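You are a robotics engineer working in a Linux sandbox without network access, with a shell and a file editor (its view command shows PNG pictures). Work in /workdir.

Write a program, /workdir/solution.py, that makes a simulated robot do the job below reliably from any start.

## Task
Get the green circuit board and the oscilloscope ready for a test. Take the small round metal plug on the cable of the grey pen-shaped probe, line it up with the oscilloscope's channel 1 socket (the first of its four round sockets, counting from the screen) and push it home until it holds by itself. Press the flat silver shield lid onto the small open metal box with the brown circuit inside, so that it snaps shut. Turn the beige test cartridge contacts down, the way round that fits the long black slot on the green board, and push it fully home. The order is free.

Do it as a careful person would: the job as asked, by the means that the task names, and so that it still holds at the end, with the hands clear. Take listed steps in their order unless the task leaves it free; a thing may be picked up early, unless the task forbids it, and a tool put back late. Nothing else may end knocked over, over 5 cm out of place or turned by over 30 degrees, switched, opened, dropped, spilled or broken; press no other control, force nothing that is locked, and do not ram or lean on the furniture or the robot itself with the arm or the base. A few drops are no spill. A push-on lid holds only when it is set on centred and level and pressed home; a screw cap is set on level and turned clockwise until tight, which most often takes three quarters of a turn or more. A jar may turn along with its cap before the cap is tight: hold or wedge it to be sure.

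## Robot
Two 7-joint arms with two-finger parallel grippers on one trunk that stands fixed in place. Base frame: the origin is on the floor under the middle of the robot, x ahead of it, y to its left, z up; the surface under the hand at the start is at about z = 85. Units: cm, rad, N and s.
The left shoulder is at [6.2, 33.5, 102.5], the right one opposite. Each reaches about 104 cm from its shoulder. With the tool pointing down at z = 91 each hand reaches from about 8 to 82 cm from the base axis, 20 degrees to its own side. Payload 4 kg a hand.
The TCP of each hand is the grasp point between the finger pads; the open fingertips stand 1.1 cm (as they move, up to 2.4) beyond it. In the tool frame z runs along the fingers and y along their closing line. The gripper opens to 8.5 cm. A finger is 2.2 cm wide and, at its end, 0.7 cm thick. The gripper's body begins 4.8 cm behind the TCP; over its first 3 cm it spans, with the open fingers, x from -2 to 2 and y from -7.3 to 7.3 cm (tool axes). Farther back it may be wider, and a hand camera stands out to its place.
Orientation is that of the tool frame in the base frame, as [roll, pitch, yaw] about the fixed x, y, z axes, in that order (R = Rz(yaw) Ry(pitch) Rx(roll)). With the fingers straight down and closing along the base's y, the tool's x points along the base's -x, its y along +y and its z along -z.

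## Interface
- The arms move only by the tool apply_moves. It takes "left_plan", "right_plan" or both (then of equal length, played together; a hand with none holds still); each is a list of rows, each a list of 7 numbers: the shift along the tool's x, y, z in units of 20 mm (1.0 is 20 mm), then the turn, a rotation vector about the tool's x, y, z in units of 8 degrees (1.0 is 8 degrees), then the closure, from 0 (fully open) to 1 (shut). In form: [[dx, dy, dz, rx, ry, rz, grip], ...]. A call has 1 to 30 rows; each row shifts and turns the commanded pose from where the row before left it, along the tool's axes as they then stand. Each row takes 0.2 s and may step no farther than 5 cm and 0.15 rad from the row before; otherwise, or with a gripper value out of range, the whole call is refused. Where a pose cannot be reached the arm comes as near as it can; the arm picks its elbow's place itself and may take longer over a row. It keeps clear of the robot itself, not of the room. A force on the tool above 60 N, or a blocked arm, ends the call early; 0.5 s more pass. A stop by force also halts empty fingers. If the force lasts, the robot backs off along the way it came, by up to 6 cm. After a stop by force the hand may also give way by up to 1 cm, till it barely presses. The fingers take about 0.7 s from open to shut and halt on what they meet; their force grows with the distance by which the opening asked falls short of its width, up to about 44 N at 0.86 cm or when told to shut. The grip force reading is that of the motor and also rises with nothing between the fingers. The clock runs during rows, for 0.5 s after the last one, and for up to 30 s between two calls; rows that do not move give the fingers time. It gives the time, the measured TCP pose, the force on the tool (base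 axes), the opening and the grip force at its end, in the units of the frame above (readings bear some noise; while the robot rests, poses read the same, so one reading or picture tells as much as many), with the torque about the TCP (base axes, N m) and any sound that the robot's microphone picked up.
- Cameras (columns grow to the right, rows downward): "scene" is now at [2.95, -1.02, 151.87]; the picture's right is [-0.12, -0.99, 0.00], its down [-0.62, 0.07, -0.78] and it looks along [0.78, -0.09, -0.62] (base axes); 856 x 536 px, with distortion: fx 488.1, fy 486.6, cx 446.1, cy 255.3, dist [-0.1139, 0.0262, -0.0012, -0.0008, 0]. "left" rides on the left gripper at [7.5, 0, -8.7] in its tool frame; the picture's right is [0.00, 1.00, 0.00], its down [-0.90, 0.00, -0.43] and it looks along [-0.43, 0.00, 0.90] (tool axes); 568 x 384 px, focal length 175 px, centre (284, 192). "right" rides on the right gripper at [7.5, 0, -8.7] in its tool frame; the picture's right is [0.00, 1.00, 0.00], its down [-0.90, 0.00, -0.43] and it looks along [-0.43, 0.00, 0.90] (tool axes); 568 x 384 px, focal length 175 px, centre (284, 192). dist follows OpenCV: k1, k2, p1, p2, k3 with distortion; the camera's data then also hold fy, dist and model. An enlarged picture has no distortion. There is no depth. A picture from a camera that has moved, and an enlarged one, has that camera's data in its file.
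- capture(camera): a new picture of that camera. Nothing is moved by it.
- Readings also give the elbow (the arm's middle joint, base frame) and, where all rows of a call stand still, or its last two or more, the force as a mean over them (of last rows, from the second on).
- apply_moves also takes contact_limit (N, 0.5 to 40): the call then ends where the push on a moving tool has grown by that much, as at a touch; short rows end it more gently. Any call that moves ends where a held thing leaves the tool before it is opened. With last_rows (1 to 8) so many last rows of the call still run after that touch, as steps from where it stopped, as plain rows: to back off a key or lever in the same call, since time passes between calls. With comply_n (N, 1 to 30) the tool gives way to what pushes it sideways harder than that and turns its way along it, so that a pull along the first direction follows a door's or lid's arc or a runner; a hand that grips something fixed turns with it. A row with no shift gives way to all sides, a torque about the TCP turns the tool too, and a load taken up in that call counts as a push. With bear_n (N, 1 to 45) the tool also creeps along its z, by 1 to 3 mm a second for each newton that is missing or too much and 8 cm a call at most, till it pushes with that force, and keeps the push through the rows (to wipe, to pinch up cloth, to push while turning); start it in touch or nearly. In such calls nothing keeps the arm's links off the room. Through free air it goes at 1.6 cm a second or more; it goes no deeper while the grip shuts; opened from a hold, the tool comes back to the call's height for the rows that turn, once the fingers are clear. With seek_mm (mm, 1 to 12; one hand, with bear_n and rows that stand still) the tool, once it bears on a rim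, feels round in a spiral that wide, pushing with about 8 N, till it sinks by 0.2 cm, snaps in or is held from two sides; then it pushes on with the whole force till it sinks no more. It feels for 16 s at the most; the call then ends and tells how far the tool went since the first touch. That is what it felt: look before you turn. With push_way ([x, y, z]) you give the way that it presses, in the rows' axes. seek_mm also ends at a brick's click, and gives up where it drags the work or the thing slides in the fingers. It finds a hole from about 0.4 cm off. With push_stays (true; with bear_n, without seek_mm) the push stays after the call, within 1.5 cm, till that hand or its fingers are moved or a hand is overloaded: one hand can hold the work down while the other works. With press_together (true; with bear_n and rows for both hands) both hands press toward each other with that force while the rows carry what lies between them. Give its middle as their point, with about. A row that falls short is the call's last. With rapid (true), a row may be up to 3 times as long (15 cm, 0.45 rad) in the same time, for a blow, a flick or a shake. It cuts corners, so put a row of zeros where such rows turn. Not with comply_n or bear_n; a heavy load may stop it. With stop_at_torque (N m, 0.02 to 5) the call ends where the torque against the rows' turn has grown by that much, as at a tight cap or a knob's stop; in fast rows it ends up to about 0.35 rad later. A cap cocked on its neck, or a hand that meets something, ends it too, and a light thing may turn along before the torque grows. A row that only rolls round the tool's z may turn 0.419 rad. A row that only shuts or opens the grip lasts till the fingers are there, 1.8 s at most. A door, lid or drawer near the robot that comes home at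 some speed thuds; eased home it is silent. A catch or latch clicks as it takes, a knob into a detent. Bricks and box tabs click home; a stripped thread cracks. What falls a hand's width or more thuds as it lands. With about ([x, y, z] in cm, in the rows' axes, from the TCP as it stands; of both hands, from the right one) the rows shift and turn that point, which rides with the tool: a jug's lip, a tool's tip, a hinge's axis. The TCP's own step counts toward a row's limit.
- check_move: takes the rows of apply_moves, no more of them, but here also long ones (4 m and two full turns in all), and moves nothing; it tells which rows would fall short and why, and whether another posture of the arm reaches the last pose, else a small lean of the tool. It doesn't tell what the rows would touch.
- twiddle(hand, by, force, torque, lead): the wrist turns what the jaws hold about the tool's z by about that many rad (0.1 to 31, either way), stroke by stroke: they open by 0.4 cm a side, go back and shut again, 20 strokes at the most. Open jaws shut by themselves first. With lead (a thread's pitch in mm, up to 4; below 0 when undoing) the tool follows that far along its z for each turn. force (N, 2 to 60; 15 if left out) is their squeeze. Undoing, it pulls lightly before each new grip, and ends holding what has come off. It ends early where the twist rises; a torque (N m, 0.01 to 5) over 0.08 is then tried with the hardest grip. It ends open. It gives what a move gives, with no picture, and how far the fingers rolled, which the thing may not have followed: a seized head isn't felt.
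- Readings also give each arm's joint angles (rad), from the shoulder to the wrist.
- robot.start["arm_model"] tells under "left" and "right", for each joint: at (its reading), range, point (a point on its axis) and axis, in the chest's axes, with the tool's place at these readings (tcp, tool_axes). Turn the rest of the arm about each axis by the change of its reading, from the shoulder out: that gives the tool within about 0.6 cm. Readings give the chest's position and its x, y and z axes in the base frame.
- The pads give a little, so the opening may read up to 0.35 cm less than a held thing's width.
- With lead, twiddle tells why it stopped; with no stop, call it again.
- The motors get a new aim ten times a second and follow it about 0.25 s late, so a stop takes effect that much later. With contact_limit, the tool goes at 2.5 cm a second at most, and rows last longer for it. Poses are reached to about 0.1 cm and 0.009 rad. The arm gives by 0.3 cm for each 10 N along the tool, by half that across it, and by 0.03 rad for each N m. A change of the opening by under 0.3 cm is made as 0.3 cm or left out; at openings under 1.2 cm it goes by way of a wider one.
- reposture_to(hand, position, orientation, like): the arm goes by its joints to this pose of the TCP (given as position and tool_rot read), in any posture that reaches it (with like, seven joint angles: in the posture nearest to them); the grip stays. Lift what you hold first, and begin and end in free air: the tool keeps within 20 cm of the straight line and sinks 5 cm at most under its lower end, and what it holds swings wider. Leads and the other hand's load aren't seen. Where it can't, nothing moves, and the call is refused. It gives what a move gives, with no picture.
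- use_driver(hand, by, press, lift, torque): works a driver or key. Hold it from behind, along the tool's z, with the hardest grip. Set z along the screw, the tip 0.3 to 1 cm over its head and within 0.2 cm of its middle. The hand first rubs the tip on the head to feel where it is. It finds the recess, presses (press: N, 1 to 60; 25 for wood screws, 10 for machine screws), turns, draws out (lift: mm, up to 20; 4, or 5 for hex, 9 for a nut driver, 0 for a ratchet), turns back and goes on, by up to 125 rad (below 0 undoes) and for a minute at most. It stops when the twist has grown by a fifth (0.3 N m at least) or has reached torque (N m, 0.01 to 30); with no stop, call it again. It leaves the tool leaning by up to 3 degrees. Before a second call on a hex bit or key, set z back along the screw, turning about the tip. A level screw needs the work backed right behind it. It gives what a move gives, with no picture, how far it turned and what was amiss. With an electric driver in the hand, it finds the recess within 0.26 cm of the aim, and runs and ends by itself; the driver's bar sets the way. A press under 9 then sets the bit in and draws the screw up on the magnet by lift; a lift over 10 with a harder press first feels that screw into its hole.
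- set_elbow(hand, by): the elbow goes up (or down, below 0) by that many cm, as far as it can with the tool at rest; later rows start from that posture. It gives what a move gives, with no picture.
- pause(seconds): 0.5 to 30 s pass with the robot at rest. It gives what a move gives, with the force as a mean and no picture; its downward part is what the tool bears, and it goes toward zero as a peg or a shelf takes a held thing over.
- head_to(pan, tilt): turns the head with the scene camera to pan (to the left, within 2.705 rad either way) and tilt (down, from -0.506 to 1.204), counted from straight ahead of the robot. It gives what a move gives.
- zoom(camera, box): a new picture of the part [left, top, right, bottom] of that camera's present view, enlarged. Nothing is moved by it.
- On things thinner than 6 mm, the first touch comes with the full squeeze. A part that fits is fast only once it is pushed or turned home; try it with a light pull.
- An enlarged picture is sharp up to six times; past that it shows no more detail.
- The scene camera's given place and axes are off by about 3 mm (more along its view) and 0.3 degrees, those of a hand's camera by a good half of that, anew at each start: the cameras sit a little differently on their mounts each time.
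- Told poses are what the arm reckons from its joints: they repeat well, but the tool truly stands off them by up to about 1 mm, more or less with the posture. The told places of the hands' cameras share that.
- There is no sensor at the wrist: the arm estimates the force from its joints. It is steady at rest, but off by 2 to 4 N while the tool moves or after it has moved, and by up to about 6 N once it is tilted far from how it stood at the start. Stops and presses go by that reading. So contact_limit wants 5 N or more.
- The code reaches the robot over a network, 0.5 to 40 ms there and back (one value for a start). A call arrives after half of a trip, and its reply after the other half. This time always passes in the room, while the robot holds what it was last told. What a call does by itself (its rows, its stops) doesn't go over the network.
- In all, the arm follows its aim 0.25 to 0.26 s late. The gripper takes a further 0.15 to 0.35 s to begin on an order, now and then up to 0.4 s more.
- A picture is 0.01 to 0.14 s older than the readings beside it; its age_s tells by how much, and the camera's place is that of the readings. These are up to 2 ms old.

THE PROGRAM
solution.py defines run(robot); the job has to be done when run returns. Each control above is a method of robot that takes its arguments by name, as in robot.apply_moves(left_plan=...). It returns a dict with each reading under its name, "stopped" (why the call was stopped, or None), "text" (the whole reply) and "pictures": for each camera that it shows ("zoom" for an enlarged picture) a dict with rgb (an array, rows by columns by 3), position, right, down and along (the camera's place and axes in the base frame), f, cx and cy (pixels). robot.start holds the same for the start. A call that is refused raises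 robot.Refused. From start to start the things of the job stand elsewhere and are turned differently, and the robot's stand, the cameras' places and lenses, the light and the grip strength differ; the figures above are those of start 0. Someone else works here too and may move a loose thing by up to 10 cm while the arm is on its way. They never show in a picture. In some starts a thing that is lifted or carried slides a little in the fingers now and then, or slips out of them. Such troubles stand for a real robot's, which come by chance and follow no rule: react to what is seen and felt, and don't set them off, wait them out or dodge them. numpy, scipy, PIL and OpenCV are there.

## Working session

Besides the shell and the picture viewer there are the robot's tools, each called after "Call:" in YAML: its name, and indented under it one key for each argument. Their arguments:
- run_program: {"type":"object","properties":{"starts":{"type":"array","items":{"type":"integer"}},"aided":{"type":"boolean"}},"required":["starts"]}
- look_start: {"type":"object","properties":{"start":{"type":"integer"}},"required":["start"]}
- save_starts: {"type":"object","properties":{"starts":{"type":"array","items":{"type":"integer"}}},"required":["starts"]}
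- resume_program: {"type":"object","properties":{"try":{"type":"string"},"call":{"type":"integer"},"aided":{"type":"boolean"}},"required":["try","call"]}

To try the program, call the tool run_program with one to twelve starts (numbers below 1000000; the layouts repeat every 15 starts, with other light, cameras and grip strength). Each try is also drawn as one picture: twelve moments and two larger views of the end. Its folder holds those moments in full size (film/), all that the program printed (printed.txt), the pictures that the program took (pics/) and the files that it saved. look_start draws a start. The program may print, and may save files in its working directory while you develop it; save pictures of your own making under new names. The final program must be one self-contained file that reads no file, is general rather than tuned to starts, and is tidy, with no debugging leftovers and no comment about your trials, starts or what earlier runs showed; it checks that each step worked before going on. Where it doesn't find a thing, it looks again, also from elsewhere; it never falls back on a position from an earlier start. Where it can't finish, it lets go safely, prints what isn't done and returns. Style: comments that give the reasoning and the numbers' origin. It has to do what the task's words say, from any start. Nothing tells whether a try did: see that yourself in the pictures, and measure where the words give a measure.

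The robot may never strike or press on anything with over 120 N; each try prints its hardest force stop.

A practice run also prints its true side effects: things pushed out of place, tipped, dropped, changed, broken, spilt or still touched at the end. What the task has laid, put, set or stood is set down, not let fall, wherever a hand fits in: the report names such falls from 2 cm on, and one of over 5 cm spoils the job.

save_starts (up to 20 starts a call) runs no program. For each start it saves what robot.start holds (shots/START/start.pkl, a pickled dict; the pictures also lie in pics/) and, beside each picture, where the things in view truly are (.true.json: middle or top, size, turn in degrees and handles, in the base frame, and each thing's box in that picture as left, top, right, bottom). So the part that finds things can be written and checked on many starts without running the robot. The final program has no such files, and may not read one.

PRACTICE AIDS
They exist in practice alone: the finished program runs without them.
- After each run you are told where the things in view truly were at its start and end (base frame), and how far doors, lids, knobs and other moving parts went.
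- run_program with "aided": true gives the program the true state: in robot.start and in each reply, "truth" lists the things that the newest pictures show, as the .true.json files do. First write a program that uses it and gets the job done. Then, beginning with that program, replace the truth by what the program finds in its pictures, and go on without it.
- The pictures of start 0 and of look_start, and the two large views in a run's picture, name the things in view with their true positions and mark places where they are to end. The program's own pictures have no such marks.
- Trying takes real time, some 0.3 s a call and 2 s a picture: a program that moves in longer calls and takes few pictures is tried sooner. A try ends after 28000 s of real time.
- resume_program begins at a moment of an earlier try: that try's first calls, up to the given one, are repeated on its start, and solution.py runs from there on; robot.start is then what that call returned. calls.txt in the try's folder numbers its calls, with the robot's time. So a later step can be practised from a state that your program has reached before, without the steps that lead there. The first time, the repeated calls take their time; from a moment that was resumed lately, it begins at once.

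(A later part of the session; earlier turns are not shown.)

```bash
cd /workdir && cut -c1-220 runs/019_start16/printed.txt | head -170
```

```text
  5.8 camera left [ 0.19  0.01 -0.25] match 1.00
 14.5 camera right [-0.17 -0.04  0.26] match 1.00
 27.0 locate lid head [72.6 38.2 90. ] 0.93
 33.4 locate lid v3 [72.4 37.7 90. ] 0.99
 33.4 measure lid v4 [72.4  37.65 85.43 90.24] match [1.  0.8]
 35.0 measure lid v5 [72.4  37.66 85.41 90.28] match [1.   0.82]
 39.9 seize lid call 30 opening 7.36 grip 29.0 F [-1.4  1.1 -1.1] off centre -0.01
 42.1 grip left lid v6 moved(tool axes) [ 0.01  0.   -0.01] [ 0.21 -0.31  0.02] match 1.00 1 open 7.36
 42.1 locate box head [  52.5   32.3 -120. ] 0.85
 45.7   call 34   ['left hand out of reach, approached as far as the arm can: row 4 (row 4: joint 4 at its end (1 is at the shoulder); short by 1.3 cm and 0.0 rad)']
Trouble: the left hand cannot reach [ 72.  38. 104.].
 46.5   call 35   ['left hand out of reach, approached as far as the arm can: row 1 (row 1: joint 4 at its end (1 is at the shoulder); short by 1.0 cm and 0.0 rad)']
Trouble: the left hand cannot reach [ 72.  38. 104.].
 55.6 locate box v7 [  52.4   31.8 -120. ] 0.91
 55.6 measure box v8 [  52.4    31.7    87.25 -119.72] match [0.97]
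 57.8 grip left lid v9 moved(tool axes) [-0.05 -0.01  0.06] [-0.52 -0.39 -0.57] match 0.87 1 open 7.36
 61.5 lined up: call 45 [ 0.04  0.02  0.37  0.01  0.26 -0.06] twist -28 strain 0.19
 62.8    push left [ 0.05 -0.02 -0.1   0.01  0.26 -0.06] F [0.2 0.9 1. ] T [-0.29 -0.42  0.15]
 64.2    push left [ 0.02 -0.04 -0.18  0.01  0.26  0.06] F [0.  1.6 6.2] T [-0.21 -0.19  0.14]
 65.5    push left [ 0.03 -0.06 -0.23 -0.1   0.14  0.17] F [-2.8  0.9 11.6] T [-0.18 -0.3   0.2 ]
 66.9   call 49   ['heard: snap']
 66.9    push left [ 0.06 -0.05 -0.36 -0.33  0.25 -0.  ] F [-3.9  1.1 17.3] T [-0.29 -0.25  0.18]
 68.2    eased [ 0.06 -0.05 -0.35 -0.33  0.25 -0.  ] F [0.7 0.3 0.9]
 68.2 grip left lid v10 moved(tool axes) [ 0.05  0.01 -0.11] [ 0.15 -0.59  0.42] match 0.92 1 open 7.36
 68.2    HOME by sight lid [ 0.05 -0.09 -0.24  0.26  0.09 -0.42]
 71.8 locate cartridge head [88.2 49.8  0. ] 0.92
 78.1 locate cartridge v11 [87.7 49.2  0. ] 0.91
 78.1 measure cartridge v12 [87.69 49.2  85.71  0.25] match [0.92]
 79.8 measure cartridge v13 [87.7  49.19 85.68  0.26] match [1.]
 84.2 seize cartridge call 64 opening 7.2 grip 29.8 F [-1.3  0.1 -2.3] off centre 0.01
 87.0 grip left cartridge v14 moved(tool axes) [ 0.04  0.   -0.02] [-0.    0.03  0.08] match 0.94 1 open 7.2
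 87.0 locate slot head [60.4  5.5  0. ] 0.85
 98.7 grip left cartridge v15 moved(tool axes) [-0.01 -0.    0.  ] [0.11 0.1  0.09] match 0.89 1 open 7.2
100.4 grip left cartridge v16 moved(tool axes) [-0.01 -0.01  0.01] [-0.13 -0.23 -0.11] match 0.90 1 open 7.2
105.9 seize cartridge call 77 opening 1.4 grip 30.5 F [-1.3  0.6  3.1] off centre 0.04
109.1 grip right cartridge v17 moved(tool axes) [ 0.13 -0.01 -0.21] [0.03 0.64 0.05] match 0.89 1 open 1.4
122.7 locate slot v18 [60.2  4.8  0. ] 0.88
122.7 measure slot v19 [60.24  4.74 87.19 -1.  ] match [1.]
124.8 grip right cartridge v20 moved(tool axes) [-0.01  0.01 -0.03] [-0.31  0.47 -0.2 ] match 0.92 1 open 1.4
128.6 lined up: call 93 [ 0.3  -0.    0.08  0.12  0.07 -0.22] twist 54 strain 0.81
129.9    push right [ 0.13  0.1   0.01  0.11 -0.06 -0.11] F [0.5 1.7 3.5] T [-0.14 -0.35  0.  ]
131.1    push right [ 0.04  0.07  0.02  0.11 -0.06 -0.11] F [-0.1  0.8  6.6] T [-0.15 -0.27  0.01]
132.2    push right [-0.01  0.08  0.02  0.11 -0.06 -0.22] F [-1.   0.5  9.5] T [-0.2  -0.27 -0.02]
133.1    push right [-0.02  0.09 -0.01  0.1  -0.17 -0.22] F [-1.2  0.  10.7] T [-0.18 -0.24  0.  ]
134.5    eased [-0.05  0.09 -0.01  0.12  0.12  0.01] F [-0.5 -0.2  1.6]
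152.9    push right [-0.24 -0.28  0.13  0.79 -0.17 -0.4 ] F [-3.1  1.2 10.3] T [0.1  0.11 0.12]
154.3    push right [-0.24 -0.28  0.1   0.78 -0.29 -0.4 ] F [-4.4  0.6 14.9] T [0.01 0.14 0.05]
155.6   call 102   ['heard: snap']
155.6    push right [-0.69 -0.29  0.12  0.56 -0.17 -0.4 ] F [-4.8  0.2 15.6] T [0.   0.06 0.14]
156.8    eased [-0.68 -0.29  0.11  0.06  0.05 -0.8 ] F [-3.4  1.7  5.8]
156.8 grip right cartridge v21 moved(tool axes) [ 0.03 -0.01 -0.01] [ 0.24 -0.55  0.11] match 0.91 1 open 1.4
156.8    HOME by sight cartridge [-0.67 -0.3   0.13 -0.03  0.3  -0.25]
159.9 locate socket head [90.7  6.4  0. ] 0.78
163.5 locate plug head [ 71.5 -53.8   2. ] 0.95
172.7 locate plug v22 [ 70.6 -54.2   2. ] 0.96
172.7 measure plug v23 [ 70.52 -54.12  85.86   0.19] match [0.86]
174.2 measure plug v24 [ 70.57 -54.13  85.79   0.02] match [0.93]
178.4 seize plug call 117 opening 1.48 grip 30.2 F [-1.   0.3 -0.5] off centre -0.01
179.5 grip right plug v25 moved(tool axes) [-0.13  0.    0.22] [-1.9   1.14 -2.64] match 0.84 1 open 1.48
188.6 locate socket v26 [90.   5.9  0. ] 0.75
188.6 measure socket v27 [89.93  5.86 88.23 -0.1 ] match [0.95]
201.6   call 130 STOP stopped in row 10 (left hand): the force on the tool changed by as much as was asked; the commanded pose now lies on the row's line, as far along as the tool got []
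202.9    push left [ 92.63   9.45 104.07] F [-1.   0.   3.5] T [-0.36 -0.5   0.15]
204.2    push left [ 92.62   9.45 104.06] F [-1.3  0.   6.5] T [-0.36 -0.5   0.16]
205.6    push left [ 92.61   9.45 104.06] F [-2.6  0.2  9.2] T [-0.38 -0.52  0.17]
206.9    push left [ 92.6    9.46 104.05] F [-3.   0.4 12. ] T [-0.4  -0.57  0.14]
208.2    push left [ 92.59   9.46 104.04] F [-3.8  0.4 14.7] T [-0.4  -0.51  0.19]
209.6    push left [ 92.58   9.46 104.04] F [-4.9  0.9 17.3] T [-0.42 -0.54  0.15]
210.9    push left [ 92.56   9.46 104.03] F [-5.6  1.2 20.1] T [-0.4  -0.58  0.15]
212.3    push left [ 92.56   9.46 104.03] F [-8.8  2.4 23.1] T [-0.39 -0.51  0.16]
214.1   call 139 STOP stopped in row 4 (left hand): the arm was blocked; the commanded pose is now the measured one []
214.1    push left [ 92.62   9.47 104.04] F [-1.7  0.3  1.7] T [-0.4  -0.5   0.07]
215.4 measure socket v28 [89.93  5.83 88.3  -0.05] match [0.98]
216.7 grip right plug v29 moved(tool axes) [-0.11  0.01  0.21] [2.03 1.6  2.77] match 0.79 1 open 1.48
220.3 lined up: call 146 [-0.32  0.   -0.05  0.1  -0.1  -0.09] twist -26 strain 0.85
221.6    push right [ 0.05  0.01 -0.04  0.1  -0.1  -0.09] F [ 0.1  0.5 -0.5] T [ 0.11 -0.15 -0.24]
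222.9    push right [ 0.1  -0.   -0.02 -0.18  0.7  -0.1 ] F [-9.5 -2.3  1.7] T [ 0.09 -0.21 -0.34]
223.9    push right [ 0.25  0.11 -0.02 -0.1   0.7  -0.02] F [-10.4  -2.8   2. ] T [ 0.02 -0.07 -0.33]
224.8    eased [ 0.24  0.12  0.03 -0.1   0.59 -0.02] F [ 0.3  0.2 -0.4]
228.2   call 151 STOP stopped in row 2 (right hand): it sank and bears again, or is held from two sides; the commanded pose is now the measured one ['stopped in row 2 (right hand): it sank and bears again, or is held fro
229.5    push right [ 1.01  0.15  0.11 -1.67  3.38 -0.93] F [-7.8 -1.4  2. ] T [ 0.01  0.11 -0.34]
230.9    push right [ 1.42  0.19  0.12 -1.63  3.15 -0.78] F [-7.4 -0.2  2.6] T [-0.03 -0.26 -0.27]
232.2    push right [ 1.82  0.24  0.18 -1.55  3.26 -0.75] F [-8.8 -0.6  2.8] T [-0.06 -0.12 -0.3 ]
233.5    push right [ 2.18  0.27  0.21 -1.47  3.15 -0.62] F [-7.4  0.4  2.4] T [-0.03 -0.1  -0.22]
234.9   call 156   ['right hand out of reach, approached as far as the arm can: row 3 (row 3: joint 4, 5 at its end (1 is at the shoulder); short by 0.3 cm and 0.0 rad)']
234.9    push right [ 2.25  0.23  0.2  -1.39  3.21 -0.48] F [-8.8  0.6  2.6] T [-0.09 -0.07 -0.26]
236.2    push right [ 2.53  0.19  0.14 -1.26  2.87 -0.47] F [-8.3  1.   2.1] T [-0.03 -0.03 -0.1 ]
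237.3   call 158   ['right hand out of reach, approached as far as the arm can: row 2 (row 2: joint 4 at its end (1 is at the shoulder); short by 0.4 cm and 0.0 rad)']
237.3    push right [ 2.58  0.18  0.15 -1.18  2.87 -0.28] F [-8.6  1.5  1.7] T [ 0.01 -0.06 -0.05]
238.6    push right [ 2.96  0.05  0.15 -0.88  2.36 -0.4 ] F [-7.2  1.2  1.8] T [ 0.15 -0.09 -0.07]
239.9   call 160   ['right hand out of reach, approached as far as the arm can: row 2 (row 2: joint 4 at its end (1 is at the shoulder); short by 0.4 cm and 0.0 rad)']
239.9    push right [ 2.96  0.05  0.15 -0.8   2.47 -0.31] F [-9.2  1.1  2. ] T [ 0.13 -0.06 -0.05]
241.2    push right [ 3.31 -0.03  0.14 -0.6   2.19  0.01] F [-8.4  1.1  1.6] T [ 0.02  0.1  -0.08]
242.3   call 162   ['right hand out of reach, approached as far as the arm can: row 2 (row 2: joint 4 at its end (1 is at the shoulder); short by 0.4 cm and 0.0 rad)']
242.3    push right [ 3.31 -0.03  0.13 -0.52  2.25  0.09] F [-8.5  1.8  1.3] T [ 0.01  0.1  -0.07]
243.6    push right [ 3.66 -0.21  0.11 -0.47  1.79 -0.16] F [-6.8  2.   0.5] T [ 0.07  0.03 -0.21]
244.7   call 164   ['right hand out of reach, approached as far as the arm can: row 2 (row 2: joint 4, 5 at its end (1 is at the shoulder); short by 0.4 cm and 0.0 rad)']
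244.7    push right [ 3.67 -0.21  0.11 -0.31  1.9   0.06] F [-8.   2.7  0.3] T [ 0.03  0.01 -0.14]
246.2    push right [ 3.97 -0.4   0.15 -0.19  1.68  0.13] F [-8.1  2.5  0.2] T [ 0.04 -0.06 -0.14]
Trouble: the plug did not go home.
255.3 locate socket v30 [93.93  5.33  8.  ] 0.86
257.3 locate socket v31 [93.93  5.23  8.  ] 0.79
257.3 measure socket v32 [93.87  5.23 88.24  7.1 ] match [0.98]
264.9   call 177 STOP stopped in row 10 (left hand): the force on the tool changed by as much as was asked; the commanded pose now lies on the row's line, as far along as the tool got []
266.2    push left [ 95.94   9.19 103.96] F [ 0.  -0.3  3.4] T [-0.41 -0.61  0.17]
267.6    push left [ 95.93   9.19 103.95] F [-1.1  0.   6.5] T [-0.38 -0.58  0.17]
268.9    push left [ 95.92   9.19 103.94] F [-1.8  0.   8.7] T [-0.41 -0.64  0.2 ]
270.3    push left [ 95.91   9.19 103.93] F [-2.9  0.5 11.7] T [-0.4  -0.63  0.16]
271.6    push left [ 95.9    9.2  103.92] F [-3.6  0.5 14.3] T [-0.43 -0.64  0.17]
272.9    push left [ 95.89   9.2  103.92] F [-5.2  0.9 16.3] T [-0.44 -0.7   0.18]
274.3    push left [ 95.87   9.2  103.9 ] F [-5.4  0.8 19.1] T [-0.44 -0.71  0.2 ]
275.6    push left [ 95.87   9.2  103.89] F [-8.4  2.1 22. ] T [-0.4  -0.62  0.19]
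277.4   call 186 STOP stopped in row 4 (left hand): the arm was blocked; the commanded pose is now the measured one []
277.4    push left [ 95.97   9.18 103.91] F [-0.5 -0.6  1.3] T [-0.36 -0.54  0.21]
278.8 measure socket v33 [93.9   5.24 88.27  7.09] match [0.98]
280.1 grip right plug v34 moved(tool axes) [-0.01 -0.02  0.02] [ 1.18 -0.78  1.08] match 0.88 1 open 1.48
283.7 lined up: call 193 [-0.26 -0.04  0.01  0.04 -0.26 -0.16] twist -17 strain 0.91
284.8    push right [ 0.1   0.02 -0.02  0.03 -0.03 -0.16] F [-2.4 -0.6 -0.3] T [ 0.09 -0.22 -0.09]
285.9    push right [ 0.1   0.03 -0.02 -0.06  0.25 -0.18] F [-9.1 -2.8  0.9] T [ 0.04 -0.11 -0.12]
286.9    push right [ 0.31  0.03  0.03 -0.06  0.25 -0.13] F [-9.4 -3.   0.6] T [ 0.05 -0.2  -0.14]
287.8    eased [ 0.32  0.02  0.1  -0.06  0.25 -0.13] F [ 0.  -0.7 -0.4]
293.7   call 198 STOP stopped in row 2 (right hand): it sank and bears again, or is held from two sides; the commanded pose is now the measured one ['right hand out of reach, approached as far as the arm can: row 2 (row 
294.8    push right [ 0.98 -0.09  0.06 -0.93  3.08  0.12] F [-5.4 -1.8  1.2] T [ 0.08 -0.14 -0.1 ]
295.8   call 200   ['right hand out of reach, approached as far as the arm can: row 2 (row 2: joint 4 at its end (1 is at the shoulder); short by 0.4 cm and 0.0 rad)']
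295.8    push right [ 0.98 -0.08  0.06 -0.93  3.08  0.12] F [-8.  -2.9  1.4] T [ 0.04 -0.09 -0.12]
296.9    push right [ 1.18 -0.05  0.05 -0.72  2.8   0.33] F [-9.7 -1.7  1.6] T [-0.04 -0.09 -0.01]
297.7   call 202   ['right hand out of reach, approached as far as the arm can: row 1 (row 1: joint 4 at its end (1 is at the shoulder); short by 0.4 cm and 0.0 rad)']
297.7    push right [ 1.18 -0.04  0.05 -0.72  2.8   0.33] F [-9.9 -1.8  1.9] T [-0.02 -0.1   0.  ]
299.1    push right [ 1.36 -0.05  0.06 -0.79  2.51  0.36] F [-11.1  -2.1   2.4] T [-0.04 -0.08 -0.06]
299.8   call 204   ['right hand out of reach, approached as far as the arm can: row 1 (row 1: joint 4 at its end (1 is at the shoulder); short by 0.4 cm and 0.0 rad)']
299.8    push right [ 1.36 -0.05  0.06 -0.79  2.51  0.36] F [-11.4  -2.2   2.7] T [-0.04 -0.07 -0.05]
301.0    push right [ 1.67 -0.11  0.12 -0.49  2.01  0.59] F [-10.8  -1.9   2.7] T [ 0.04 -0.24 -0.12]
301.7   call 206   ['right hand out of reach, approached as far as the arm can: row 1 (row 1: joint 4 at its end (1 is at the shoulder); short by 0.4 cm and 0.0 rad)']
301.7    push right [ 1.67 -0.12  0.12 -0.49  2.01  0.59] F [-10.4  -1.8   2.5] T [ 0.04 -0.24 -0.12]
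303.1    push right [ 1.85 -0.16  0.14 -0.25  1.91  0.78] F [-11.1  -1.    2.2] T [ 0.   -0.18 -0.06]
303.8   call 208   ['right hand out of reach, approached as far as the arm can: row 1 (row 1: joint 4 at its end (1 is at the shoulder); short by 0.4 cm and 0.0 rad)']
303.8    push right [ 1.85 -0.16  0.14 -0.25  1.91  0.78] F [-11.1  -1.1   1.9] T [ 0.01 -0.22 -0.05]
305.0    push right [ 2.11 -0.22  0.16 -0.19  1.51  0.99] F [-10.3  -0.9   2.1] T [ 0.02 -0.38 -0.12]
305.8   call 210   ['right hand out of reach, approached as far as the arm can: row 1 (row 1: joint 4 at its end (1 is at the shoulder); short by 0.4 cm and 0.0 rad)']
305.8    push right [ 2.11 -0.22  0.16 -0.19  1.51  0.99] F [-10.2  -0.8   2.2] T [ 0.02 -0.38 -0.13]
306.9    push right [ 2.3  -0.27  0.16 -0.09  1.11  0.79] F [-11.5  -1.1   2.7] T [ 0.02 -0.34 -0.08]
307.7   call 212   ['right hand out of reach, approached as far as the arm can: row 1 (row 1: joint 4 at its end (1 is at the shoulder); short by 0.4 cm and 0.0 rad)']
307.7    push right [ 2.3  -0.27  0.16 -0.09  1.11  0.79] F [-11.1  -0.8   2.4] T [ 0.   -0.35 -0.1 ]
Trouble: the plug did not go home.
316.4 locate socket v35 [96.2   5.14 12.  ] 0.83
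318.1 locate socket v36 [96.2   5.14 12.  ] 0.79
318.1 measure socket v37 [96.16  5.17 88.3  10.79] match [0.98]
326.1   call 224 STOP stopped in row 11 (left hand): the force on the tool changed by as much as was asked; the commanded pose now lies on the row's line, as far along as the tool got []
327.5    push left [ 97.86   9.26 103.83] F [ 1.1 -0.3  4.7] T [-0.34 -0.52  0.02]
328.8    push left [ 97.85   9.27 103.82] F [-0.1 -0.2  6.8] T [-0.33 -0.54  0.  ]
330.2    push left [ 97.84   9.27 103.81] F [-0.6  0.   9.3] T [-0.35 -0.57  0.03]
331.5    push left [ 97.83   9.27 103.8 ] F [-1.   0.4 11.8] T [-0.34 -0.58  0.02]
332.9    push left [ 97.82   9.27 103.8 ] F [-2.5  0.6 14.2] T [-0.36 -0.6   0.02]
334.2    push left [ 97.82   9.27 103.79] F [-5.3  1.7 16.2] T [-0.35 -0.54  0.01]
335.5    push left [ 97.81   9.28 103.78] F [-6.1  1.9 18.9] T [-0.36 -0.56  0.01]
336.9    push left [ 97.8    9.29 103.77] F [-7.4  2.4 21.3] T [-0.36 -0.6  -0.01]
338.7   call 233 STOP stopped in row 4 (left hand): the arm was blocked; the commanded pose is now the measured one []
338.7    push left [ 97.85   9.29 103.78] F [-0.2 -0.7  3.1] T [-0.4  -0.6   0.02]
340.1 measure socket v38 [96.15  5.14 88.22 10.89] match [0.97]
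341.3 grip right plug v39 moved(tool axes) [-0.01 -0.    0.01] [0.29 0.04 0.21] match 0.88 1 open 1.48
345.0 lined up: call 240 [-0.27 -0.08  0.04  0.03 -0.19 -0.03] twist -12 strain 0.96
346.3    push right [ 0.1  -0.03  0.    0.03 -0.19 -0.03] F [ 0.3 -0.4  0.5] T [ 0.25 -0.16  0.07]
347.7    push right [ 0.28  0.02  0.04 -0.06  0.32 -0.11] F [-8.1 -2.4  1.9] T [ 0.02 -0.15 -0.1 ]
348.6    push right [ 0.28  0.02  0.05 -0.07  0.38  0.01] F [-11.1  -3.1   2.4] T [ 0.01 -0.14 -0.11]
349.5    eased [ 0.27  0.01  0.04 -0.07  0.38  0.01] F [-0.6  0.7  0.4]
356.2   call 245 STOP stopped in row 2 (right hand): it sank and bears again, or is held from two sides; the commanded pose is now the measured one ['right hand out of reach, approached as far as the arm can: row 2 (row 
357.5    push right [ 0.85 -0.44  0.23 -0.37  0.88  0.57] F [-5.3 -0.3  1.1] T [ 0.07 -0.08 -0.26]
358.3   call 247   ['right hand out of reach, approached as far as the arm can: row 1 (row 1: joint 4 at its end (1 is at the shoulder); short by 0.3 cm and 0.0 rad)']
358.3    push right [ 0.85 -0.44  0.23 -0.37  0.88  0.57] F [-5.2 -0.6  1.1] T [ 0.1  -0.09 -0.23]
359.6    push right [ 1.04 -0.42  0.25 -0.    0.61  0.78] F [-7.7 -0.5  1.5] T [ 0.01 -0.31 -0.22]
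```

View /workdir/runs/019_start16/film.png

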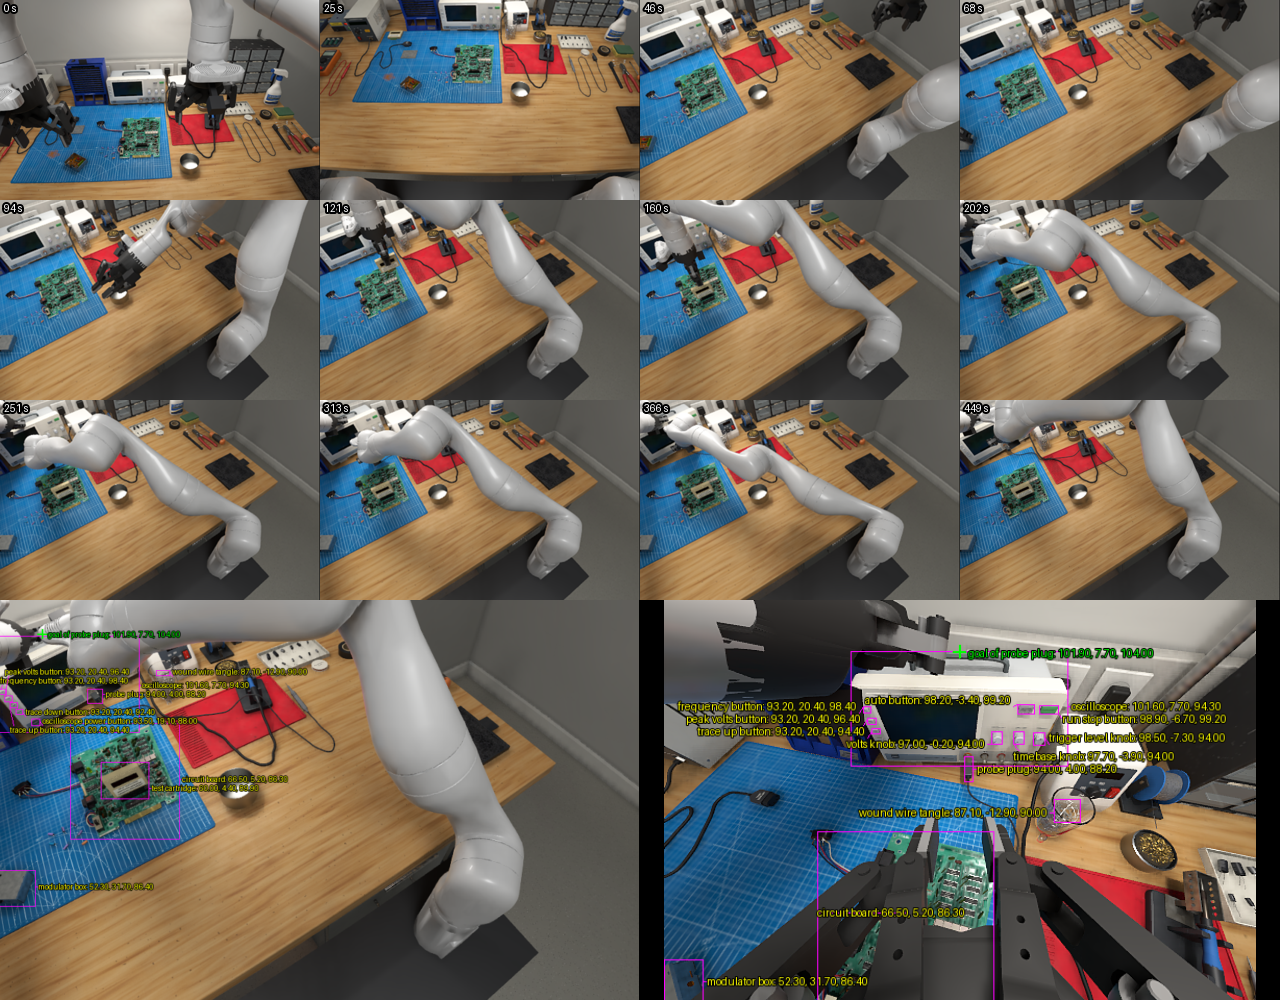

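```bash
cd /workdir && for s in 0 4; do echo == $s; cut -c1-200 runs/019_start$s/printed.txt | grep -v "push left \[ 9" | awk '/did not go home/{n++} n<1 || /cartridge|slot/' | head -100; done
```

```text
== 0
  5.8 camera left [-0.11  0.02 -0.01] match 1.00
 14.4 camera right [-0.1  -0.19 -0.28] match 0.98
 26.6 locate lid head [72.6 37.  90. ] 0.96
 32.9 locate lid v3 [72.5 37.5 90. ] 0.99
 32.9 measure lid v4 [72.47 37.45 85.58 89.95] match [1.   0.79]
 34.5 measure lid v5 [72.5  37.51 85.56 90.09] match [1.  0.8]
 38.8 seize lid call 30 opening 7.35 grip 34.3 F [-1.4  0.   0.3] off centre 0.03
 41.0 grip left lid v6 moved(tool axes) [-0.02 -0.   -0.01] [-0.05 -0.04 -0.  ] match 0.96 1 open 7.35
 41.0 locate box head [64.3 36.8  6. ] 0.82
 46.2 locate box v7 [64.4 37.3  8. ] 0.90
 46.2 measure box v8 [64.46 37.32 87.42  7.49] match [0.97]
 48.2 grip left lid v9 moved(tool axes) [-0.06 -0.    0.09] [-0.39 -0.68 -0.28] match 0.86 1 open 7.35
 51.5 lined up: call 41 [-0.    0.04  0.31 -0.08  0.05 -0.01] twist -86 strain 0.58
 52.8    push left [ 0.02  0.03 -0.11 -0.08  0.05 -0.01] F [ 1.  -0.7  0.7] T [ 0.   -0.29  0.15]
 54.1    push left [ 0.09  0.03 -0.27  0.03 -0.07 -0.01] F [1.1 0.6 3.5] T [-0.08 -0.04  0.13]
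 55.5    push left [ 0.1  -0.   -0.31  0.15 -0.13  0.1 ] F [0.  1.3 8.6] T [-0.07  0.04  0.13]
 56.8   call 45   ['heard: snap']
 56.8    push left [ 0.06 -0.   -0.4   0.03 -0.13 -0.01] F [-2.6  2.2 11.9] T [-0.17 -0.28  0.05]
 58.1    eased [ 0.06  0.01 -0.4  -0.08  0.05 -0.01] F [-0.9  1.8  0.6]
 58.1 grip left lid v10 moved(tool axes) [ 0.06  0.   -0.13] [0.   0.01 0.26] match 0.88 1 open 7.35
 58.1    HOME by sight lid [ 0.06 -0.06 -0.27 -0.08  0.04 -0.27]
 61.6 locate cartridge head [88.1 48.5  0. ] 0.91
 68.8 locate cartridge v11 [87.8 49.   0. ] 0.94
 68.8 measure cartridge v12 [87.82 49.   85.92  0.02] match [0.93]
 70.3 measure cartridge v13 [87.82 49.01 85.91 -0.01] match [1.]
 74.9 seize cartridge call 60 opening 7.2 grip 43.5 F [-1.  -0.4  0.4] off centre -0.02
 77.6 grip left cartridge v14 moved(tool axes) [ 0.03 -0.    0.01] [-0.12  0.44 -0.13] match 0.91 1 open 7.2
 77.6 locate slot head [51.2  2.6  4. ] 0.89
 89.1 grip left cartridge v15 moved(tool axes) [-0.13 -0.    0.24] [ 0.4  -0.08  0.16] match 0.90 1 open 7.2
 90.7 grip left cartridge v16 moved(tool axes) [-0.25  0.    0.13] [-0.36 -1.92 -0.23] match 0.90 1 open 7.2
 95.8 seize cartridge call 73 opening 1.4 grip 43.3 F [-2.5  0.8  1.6] off centre 0.03
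 99.0 grip right cartridge v17 moved(tool axes) [-0.01 -0.   -0.13] [ 0.29  0.46 -0.45] match 0.94 1 open 1.4
109.9 locate slot v18 [51.3  2.7  4. ] 0.90
109.9 measure slot v19 [51.35  2.74 87.21  4.78] match [1.]
112.2 grip right cartridge v20 moved(tool axes) [-0.28 -0.02  1.1 ] [-0.56 -0.09  0.29] match 0.84 1 open 1.4
115.5 lined up: call 87 [0.27 0.03 0.04 0.23 0.23 0.12] twist 56 strain 0.51
116.9    push right [-0.06  0.09 -0.03  0.22  0.11  0.  ] F [1.6 0.3 0.6] T [ 0.01 -0.03  0.02]
118.2    push right [-0.21  0.07 -0.05  0.21  0.   -0.11] F [1.2 0.3 3.7] T [ 0.09 -0.09  0.01]
119.3    push right [-0.3   0.06 -0.04  0.21  0.   -0.11] F [0.8 0.4 6.6] T [-0.05 -0.06  0.01]
120.4    push right [-0.34  0.06 -0.04  0.21  0.   -0.11] F [0.3 0.1 9.6] T [-0.06 -0.02  0.04]
121.8    push right [-0.5   0.08 -0.06  0.21 -0.06 -0.23] F [-0.7 -0.3 14. ] T [-0.13  0.01  0.  ]
123.1    push right [-0.58  0.08 -0.04  0.21 -0.06 -0.23] F [-1.6 -1.2 18.4] T [-0.13  0.08  0.  ]
124.4   call 94   ['heard: snap']
124.4    push right [-0.99  0.09 -0.05  0.21 -0.06 -0.23] F [-1.8 -1.1 18.5] T [-0.06 -0.05  0.04]
126.7    eased [-0.88  0.03 -0.03  0.33  0.   -0.11] F [ 1.1 -0.5 -2. ]
126.7 grip right cartridge v21 moved(tool axes) [-0.04 -0.   -0.05] [ 0.07 -1.92 -0.04] match 0.80 1 open 1.4
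126.7    HOME by sight cartridge [-0.83 -0.15 -0.03  0.39  0.06  1.81]
130.2 locate socket head [89.9  5.4  0. ] 0.79
133.6 locate plug head [ 70.3 -54.1   4. ] 0.93
142.2 locate plug v22 [ 70.5 -54.1   2. ] 0.93
142.2 measure plug v23 [ 70.46 -54.05  85.84   0.17] match [0.81]
143.9 measure plug v24 [ 70.52 -54.04  85.79   0.1 ] match [0.91]
147.9 seize plug call 109 opening 1.48 grip 43.2 F [-2.3  1.4 -2.2] off centre 0.03
149.0 grip right plug v25 moved(tool axes) [-0.05 -0.01  0.12] [-2.22  0.13 -2.48] match 0.79 1 open 1.48
157.3 locate socket v26 [90.   5.9  0. ] 0.71
157.3 measure socket v27 [89.94  5.86 88.25 -0.04] match [0.97]
168.9   call 122 STOP stopped in row 9 (left hand): the force on the tool changed by as much as was asked; the commanded pose now lies on the row's line, as far along as the tool got []
181.3   call 131 STOP stopped in row 4 (left hand): the arm was blocked; the commanded pose is now the measured one []
182.6 measure socket v28 [89.93  5.86 88.28 -0.11] match [0.95]
183.8 grip right plug v29 moved(tool axes) [-0.03  0.01  0.01] [5.61 1.02 5.72] match 0.79 1 open 1.48
187.5 lined up: call 138 [-0.32  0.02 -0.04 -0.13  0.14 -0.14] twist -25 strain 0.94
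188.9    push right [ 0.07 -0.01  0.   -0.13  0.14 -0.14] F [-2.3 -0.5  0.1] T [-0.37 -0.4  -0.14]
190.2    push right [ 0.25 -0.   -0.03 -0.19  0.37 -0.3 ] F [-5.6 -1.3  1.4] T [-0.36 -0.31 -0.22]
191.3    push right [ 0.46  0.   -0.    0.17  0.34  0.01] F [-7.5 -2.8  2.2] T [-0.18 -0.39 -0.03]
192.2    push right [ 0.6   0.03 -0.02  0.17  0.34  0.07] F [-8.7 -1.5  1.5] T [-0.36 -0.46 -0.16]
193.2    push right [ 0.74  0.05 -0.01  0.17  0.4   0.01] F [-9.4 -1.7  1.4] T [-0.37 -0.4  -0.18]
194.1    push right [ 0.92  0.05 -0.    0.17  0.34  0.01] F [-7.8 -1.8  0.8] T [-0.3  -0.49 -0.06]
195.0    push right [ 1.03  0.08 -0.    0.17  0.34  0.01] F [-9.9 -1.8  1.8] T [-0.39 -0.55 -0.11]
196.3    push right [ 1.44  0.11 -0.02  0.17  0.34  0.01] F [-8.1 -1.7  2.2] T [-0.34 -0.33 -0.15]
197.6    push right [1.77 0.14 0.   0.17 0.4  0.01] F [-10.6  -2.2   2.2] T [-0.33 -0.39 -0.25]
199.0    push right [2.23 0.14 0.01 0.17 0.4  0.07] F [-9.9 -0.9  1.3] T [-0.3  -0.45 -0.28]
200.5    push right [ 2.57  0.14 -0.01  0.35  0.12  0.35] F [-6.7  0.4  2.4] T [-0.25 -0.34 -0.12]
201.5   call 150   ['right hand out of reach, approached as far as the arm can: row 2 (row 2: joint 4 at its end (1 is at the shoulder); short by 0.4 cm and 0.0 rad)']
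201.5    push right [ 2.69  0.14  0.    0.17 -0.18  0.43] F [-8.8  0.9  2.4] T [-0.39 -0.4  -0.23]
202.8    push right [ 2.93  0.1  -0.03  0.66 -0.26  0.52] F [-7.5  0.5  2.8] T [-0.24 -0.22 -0.14]
203.9   call 152   ['right hand out of reach, approached as far as the arm can: row 2 (row 2: joint 4 at its end (1 is at the shoulder); short by 0.4 cm and 0.0 rad)']
203.9    push right [ 2.94  0.1  -0.03  0.66 -0.26  0.52] F [-8.8  0.7  2.8] T [-0.25 -0.24 -0.14]
205.4    push right [ 3.23 -0.    0.01  0.61 -0.6   0.84] F [-8.2  1.8  2. ] T [-0.34 -0.37 -0.17]
206.5   call 154   ['right hand out of reach, approached as far as the arm can: row 2 (row 2: joint 4 at its end (1 is at the shoulder); short by 0.4 cm and 0.0 rad)']
206.5    push right [ 3.47 -0.06 -0.01  0.7  -0.77  0.93] F [-7.5  0.8  2.9] T [-0.33 -0.36 -0.01]
208.0    push right [ 3.7  -0.1   0.    0.83 -0.93  1.17] F [-6.3  1.8  1.8] T [-0.26 -0.57  0.06]
209.1   call 156   ['right hand out of reach, approached as far as the arm can: row 2 (row 2: joint 4, 5 at its end (1 is at the shoulder); short by 0.4 cm and 0.0 rad)']
209.1    push right [ 3.83 -0.14  0.    0.82 -1.33  1.13] F [-5.4  0.5  2.1] T [-0.09 -0.34  0.12]
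210.4    push right [ 3.93 -0.17  0.01  0.94 -1.32  1.25] F [-7.1  1.5  1.9] T [-0.31 -0.22 -0.06]
211.7   call 158   ['right hand out of reach, approached as far as the arm can: row 2 (row 2: joint 4, 5 at its end (1 is at the shoulder); short by 0.4 cm and 0.0 rad)']
211.7    push right [ 4.08 -0.21  0.02  0.95 -1.44  1.37] F [-7.9  2.3  2.4] T [-0.4  -0.34 -0.13]
213.0    push right [ 4.36 -0.29  0.01  1.44 -1.69  1.47] F [-6.1  0.2  0.2] T [-0.04 -0.43  0.14]
== 4
  5.8 camera left [ 0.15  0.05 -0.47] match 0.95
 14.4 camera right [0.11 0.14 0.2 ] match 1.00
 26.6 locate lid head [72.  37.4 90. ] 0.98
 32.9 locate lid v3 [72.5 37.4 90. ] 0.99
 32.9 measure lid v4 [72.54 37.39 85.69 89.94] match [1.  0.8]
 34.5 measure lid v5 [72.5  37.43 85.67 90.07] match [1.   0.82]
 39.1 seize lid call 30 opening 7.36 grip 44.3 F [ 0.2 -0.4  1.3] off centre -0.01
 41.4 grip left lid v6 moved(tool axes) [ 0.02  0.   -0.01] [-0.03 -0.02 -0.05] match 0.88 1 open 7.36
 41.4 locate box head [47.1  6.4 -2. ] 0.81
 44.8   call 34   ['left hand out of reach, approached as far as the arm can: row 4 (row 4: joint 4 at its end (1 is at the shoulder); short by 1.4 cm and 0.0 rad)']
Trouble: the left hand cannot reach [ 73.  37. 104.].
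 45.5   call 35   ['left hand out of reach, approached as far as the arm can: row 1 (row 1: joint 4 at its end (1 is at the shoulder); short by 1.1 cm and 0.0 rad)']
Trouble: the left hand cannot reach [ 72.  37. 104.].
 53.2   call 37 STOP stopped in row 12 (left hand): the held thing left the tool; the commanded pose is now the measured one ['heard: thud']
Trouble: the left hand was stopped: stopped in row 12 (left hand): the held thing left the tool; the commanded pose is now the measured one.
 69.5 locate lid head None 0.00
 78.8 locate lid head None 0.00
Trouble: the lid is nowhere to be seen.
 81.1 locate cartridge head [87.3 48.9  0. ] 0.90
 87.1 locate cartridge v7 [87.9 49.   0. ] 0.95
 87.1 measure cartridge v8 [87.87 48.84 86.09 -0.06] match [0.93]
 88.7 measure cartridge v9 [87.84 48.93 86.02 -0.  ] match [0.98]
 93.2 seize cartridge call 76 opening 7.21 grip 44.0 F [-1.3  0.6  1.1] off centre 0.01
 95.8 grip left cartridge v10 moved(tool axes) [ 0.07 -0.   -0.  ] [-0.4   0.43 -0.32] match 0.93 1 open 7.21
 95.8 locate slot head [76.4  1.5 96. ] 0.87
110.3 grip left cartridge v11 moved(tool axes) [ 0.01 -0.   -0.01] [0.08 0.53 0.03] match 0.95 1 open 7.21
112.1 grip left cartridge v12 moved(tool axes) [-0.73  0.   -0.08] [ 0.3  -0.91  0.03] match 0.90 37 open 7.21
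121.7 seize cartridge call 89 opening 1.39 grip 44.7 F [-1.2 -5.5  1.7] off centre 0.00
124.6 grip right cartridge v13 moved(tool axes) [-0.07  0.03  0.11] [-0.99 -0.05  0.18] match 0.83 37 open 1.39
141.4 locate slot v14 [77.   1.3 96. ] 0.81
141.4 measure slot v15 [77.15  1.48 87.23 95.14] match [0.91]
143.8 grip right cartridge v16 moved(tool axes) [-0.37  0.11  0.3 ] [-1.66 -1.18 -1.14] match 0.84 37 open 1.39
149.7 lined up: call 105 [ 0.28 -0.03  0.03 -0.02  0.01 -0.03] twist -21 strain 0.87
151.0    push right [ 0.05 -0.07  0.05 -0.09 -0.1  -0.03] F [-1.9  0.9  1.7] T [ 0.   -0.14  0.02]
152.3    push right [ 0.05 -0.07  0.05 -0.09 -0.1   0.08] F [-2.6  0.4  5.8] T [-0.02 -0.05  0.03]
153.5    push right [ 0.05 -0.07  0.05  0.03 -0.1   0.08] F [-3.2 -0.1  8.7] T [-0.04  0.03  0.03]
154.4    push right [ 0.05 -0.08  0.05  0.03 -0.1   0.08] F [-3.3 -0.1  9.7] T [-0.05  0.05  0.03]
155.7    eased [ 0.05 -0.13  0.11 -0.09 -0.1  -0.15] F [-3.5  0.4  0.8]
174.2    push right [-0.29 -0.13  0.42 -0.31 -0.69  1.3 ] F [-3.6  3.  11.1] T [-0.01 -0.1  -0.17]
175.5    push right [-0.3  -0.13  0.41 -0.6  -0.68  1.36] F [-5.8  1.3 15.1] T [ 0.12 -0.18 -0.09]
176.8    push right [-0.3  -0.16  0.42 -0.6  -0.68  1.59] F [-7.9  0.8 19.2] T [ 0.02 -0.17 -0.13]
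178.2    push right [-0.31 -0.18  0.41 -0.59 -0.68  1.7 ] F [-9.6 -0.2 22.8] T [-0.01 -0.15 -0.13]
179.3    push right [-0.32 -0.21  0.4  -0.66 -0.77  2.11] F [-9.8 -1.2 26.7] T [ 0.   -0.24 -0.12]
180.2    push right [-0.33 -0.22  0.39 -0.66 -0.77  2.11] F [-10.1  -1.4  27.7] T [ 0.   -0.25 -0.13]
181.1    push right [-0.33 -0.25  0.39 -0.6  -0.76  2.22] F [-10.9  -1.8  29.6] T [-0.02 -0.22 -0.13]
Trouble: the cartridge did not go home.
185.3 locate slot v17 [77.35  1.38 94.  ] 0.79
185.3 measure slot v18 [77.31  1.46 87.21 95.35] match [0.93]
187.6 grip right cartridge v19 moved(tool axes) [-0.08 -0.03 -0.03] [ 0.62 -0.19  0.29] match 0.84 1 open 1.39
Trouble: the cartridge did not go home.
219.1 locate slot v20 [77.31  1.16 96.  ] 0.80
219.1 measure slot v21 [77.38  1.34 87.23 95.54] match [0.93]
221.3 grip right cartridge v22 moved(tool axes) [-0.22 -0.1   0.07] [ 1.6  -9.92  0.35] match 0.79 37 open 1.39
Trouble: the cartridge did not go home.
245.9 locate slot v23 [77.38  1.24 96.  ] 0.82
245.9 measure slot v24 [77.33  1.35 87.44 95.66] match [0.64]
248.1 grip right cartridge v25 moved(tool axes) [0.16 0.   0.2 ] [-0.64  1.66  0.24] match 0.82 1 open 1.39
Trouble: the cartridge did not go home.
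```

```bash
cd /workdir && ls runs | head -60; cut -c1-260 runs/011_start0/printed.txt | tail -50
```

```text
002_start0
003_start0
004_start0
005_start0
006_start0
007_start0
008_start0
009_start0
010_start0
011_start0
012_start0
013_start0
014_start0
015_start0
016_start0
017_start10
017_start3
017_start4
017_start8
018_start15
018_start16
018_start17
018_start20
018_start21
018_start22
018_start24
018_start26
018_start27
018_start28
018_start29
019_start0
019_start16
019_start4
go err [-0.054  0.056 -0.08 ] [ 0.109 -0.028  0.068] l p[ 72.054  27.944 100.08 ] F[-0.6, -0.7, -0.2] T[-0.09, -0.1, -0.24] o8.53 g0.2 time: 64.8
go err [ 0.006 -0.014  0.04 ] [-0.086 -0.004  0.083] l p[ 69.994  28.014 107.96 ] F[0.6, -0.9, -1.4] T[0.23, 0.11, 0.03] o0.0 g30.8 time: 68.7
go err [ 0.036 -0.004  0.04 ] [0.149 0.021 0.258] l p[ 92.464   9.504 106.96 ] F[-2.6, -0.2, -2.7] T[-0.39, -0.42, -0.01] o0.0 g31.0 time: 71.2
go err [ 0.016 -0.034 -3.2  ] [0.231 0.362 0.282] l p[ 92.484   9.534 104.2  ] F[-0.4, -1.8, 0.2] T[0.21, 0.08, 0.38] o0.0 g34.3 time: 73.7 | stopped in row 10 (left hand): the force on the tool changed by as much as was asked; the commanded pose now lies on t
hold l p[ 92.454   9.544 104.17 ] F[-3.5, 0.0, 13.5] T[0.04, -0.07, 0.22] o0.0 g34.4 time: 74.8 | left_mean force: [-3.11, 0.07, 8.66] | left_still pressing with: 35 | right_mean force: [0.45, 0.43, -3.21]
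x0.30 err [0.4  0.05 0.25] [ 0.146 -0.481  0.088] r p[86.77   5.792 90.3  ] F[-9.4, -0.8, -3.2] T[-0.34, -0.32, -0.37] o1.48 g44.3 time: 76.3 | left_mean force: [-4.6, -0.07, 23.93] | left_still pressing with: 35 | right_mean force: [-9.51, -1.09, -3.34]
x0.45 err [0.54 0.04 0.24] [ 0.229 -0.71   0.111] r p[86.78   5.802 90.31 ] F[-11.6, -2.1, -3.3] T[-0.36, -0.21, -0.39] o1.48 g44.0 time: 77.7 | left_mean force: [-4.27, -0.13, 24.14] | left_still pressing with: 35 | right_mean force: [-11.68, -2.0, -3.25]
x0.60 err [0.63 0.05 0.25] [ 0.229 -0.71   0.111] r p[86.84   5.792 90.3  ] F[-13.0, -1.6, -3.9] T[-0.43, -0.4, -0.44] o1.48 g43.6 time: 79.0 | left_mean force: [-2.92, 0.81, 23.99] | left_still pressing with: 35 | right_mean force: [-12.89, -1.56, -4.01]
x0.75 err [0.68 0.02 0.24] [ 0.228 -0.768  0.225] r p[86.94   5.822 90.31 ] F[-14.7, -2.5, -3.2] T[-0.35, -0.25, -0.4] o1.48 g43.7 time: 80.3 | left_mean force: [-1.32, 2.04, 23.21] | left_still pressing with: 35 | right_mean force: [-14.87, -2.44, -3.36]
x0.90 err [0.83 0.02 0.24] [ 0.229 -0.882  0.11 ] r p[86.94   5.822 90.31 ] F[-16.9, -2.8, -2.7] T[-0.34, -0.31, -0.41] o1.48 g43.8 time: 81.6 | left_mean force: [-1.07, 2.09, 23.07] | left_still pressing with: 35 | right_mean force: [-16.63, -2.78, -2.76]
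x1.05 err [0.87 0.02 0.25] [ 0.311 -0.882  0.191] r p[87.05   5.822 90.3  ] F[-17.3, -3.7, -3.4] T[-0.35, -0.3, -0.46] o1.48 g43.6 time: 82.9 | left_mean force: [0.52, 0.52, 23.65] | left_still pressing with: 35 | right_mean force: [-17.27, -3.39, -3.44]
x1.20 err [ 0.89 -0.01  0.22] [ 0.352 -0.996  0.23 ] r p[87.18   5.852 90.33 ] F[-20.6, -4.9, -1.7] T[-0.33, -0.17, -0.43] o1.48 g44.0 time: 84.2 | left_mean force: [1.92, -0.3, 23.02] | left_still pressing with: 35 | right_mean force: [-20.36, -4.81, -1.7]
x1.35 err [0.74 0.   0.24] [ 0.229 -0.71   0.111] r p[87.48   5.842 90.31 ] F[-15.9, -2.4, -1.2] T[-0.41, -0.11, -0.46] o1.48 g43.8 time: 85.6 | left_mean force: [1.3, 0.38, 22.48] | left_still pressing with: 35 | right_mean force: [-15.85, -2.52, -1.13] | hea
x1.50 err [ 0.77 -0.02  0.24] [ 0.229 -0.825  0.11 ] r p[87.6    5.862 90.31 ] F[-17.3, -2.3, -1.0] T[-0.38, -0.2, -0.4] o1.48 g43.3 time: 86.9 | left_mean force: [1.39, 0.4, 22.45] | left_still pressing with: 35 | right_mean force: [-17.23, -2.36, -0.94]
x1.65 err [ 0.9  -0.03  0.23] [ 0.27  -0.882  0.093] r p[87.62   5.872 90.32 ] F[-20.7, -3.4, -0.6] T[-0.39, -0.19, -0.42] o1.48 g43.6 time: 88.2 | left_mean force: [1.64, 0.38, 22.32] | left_still pressing with: 35 | right_mean force: [-20.54, -3.45, -0.39]
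x err [-0.03  0.    0.04] [ 0.227 -0.194  0.112] r p[87.65   5.872 90.28 ] F[-18.8, -4.1, -1.9] T[-0.3, -0.08, -0.4] o1.48 g43.8 time: 89.4 | left_mean force: [2.17, -0.11, 22.76] | left_still pressing with: 35 | right_mean force: [-18.76, -4.24, -1.96]
```

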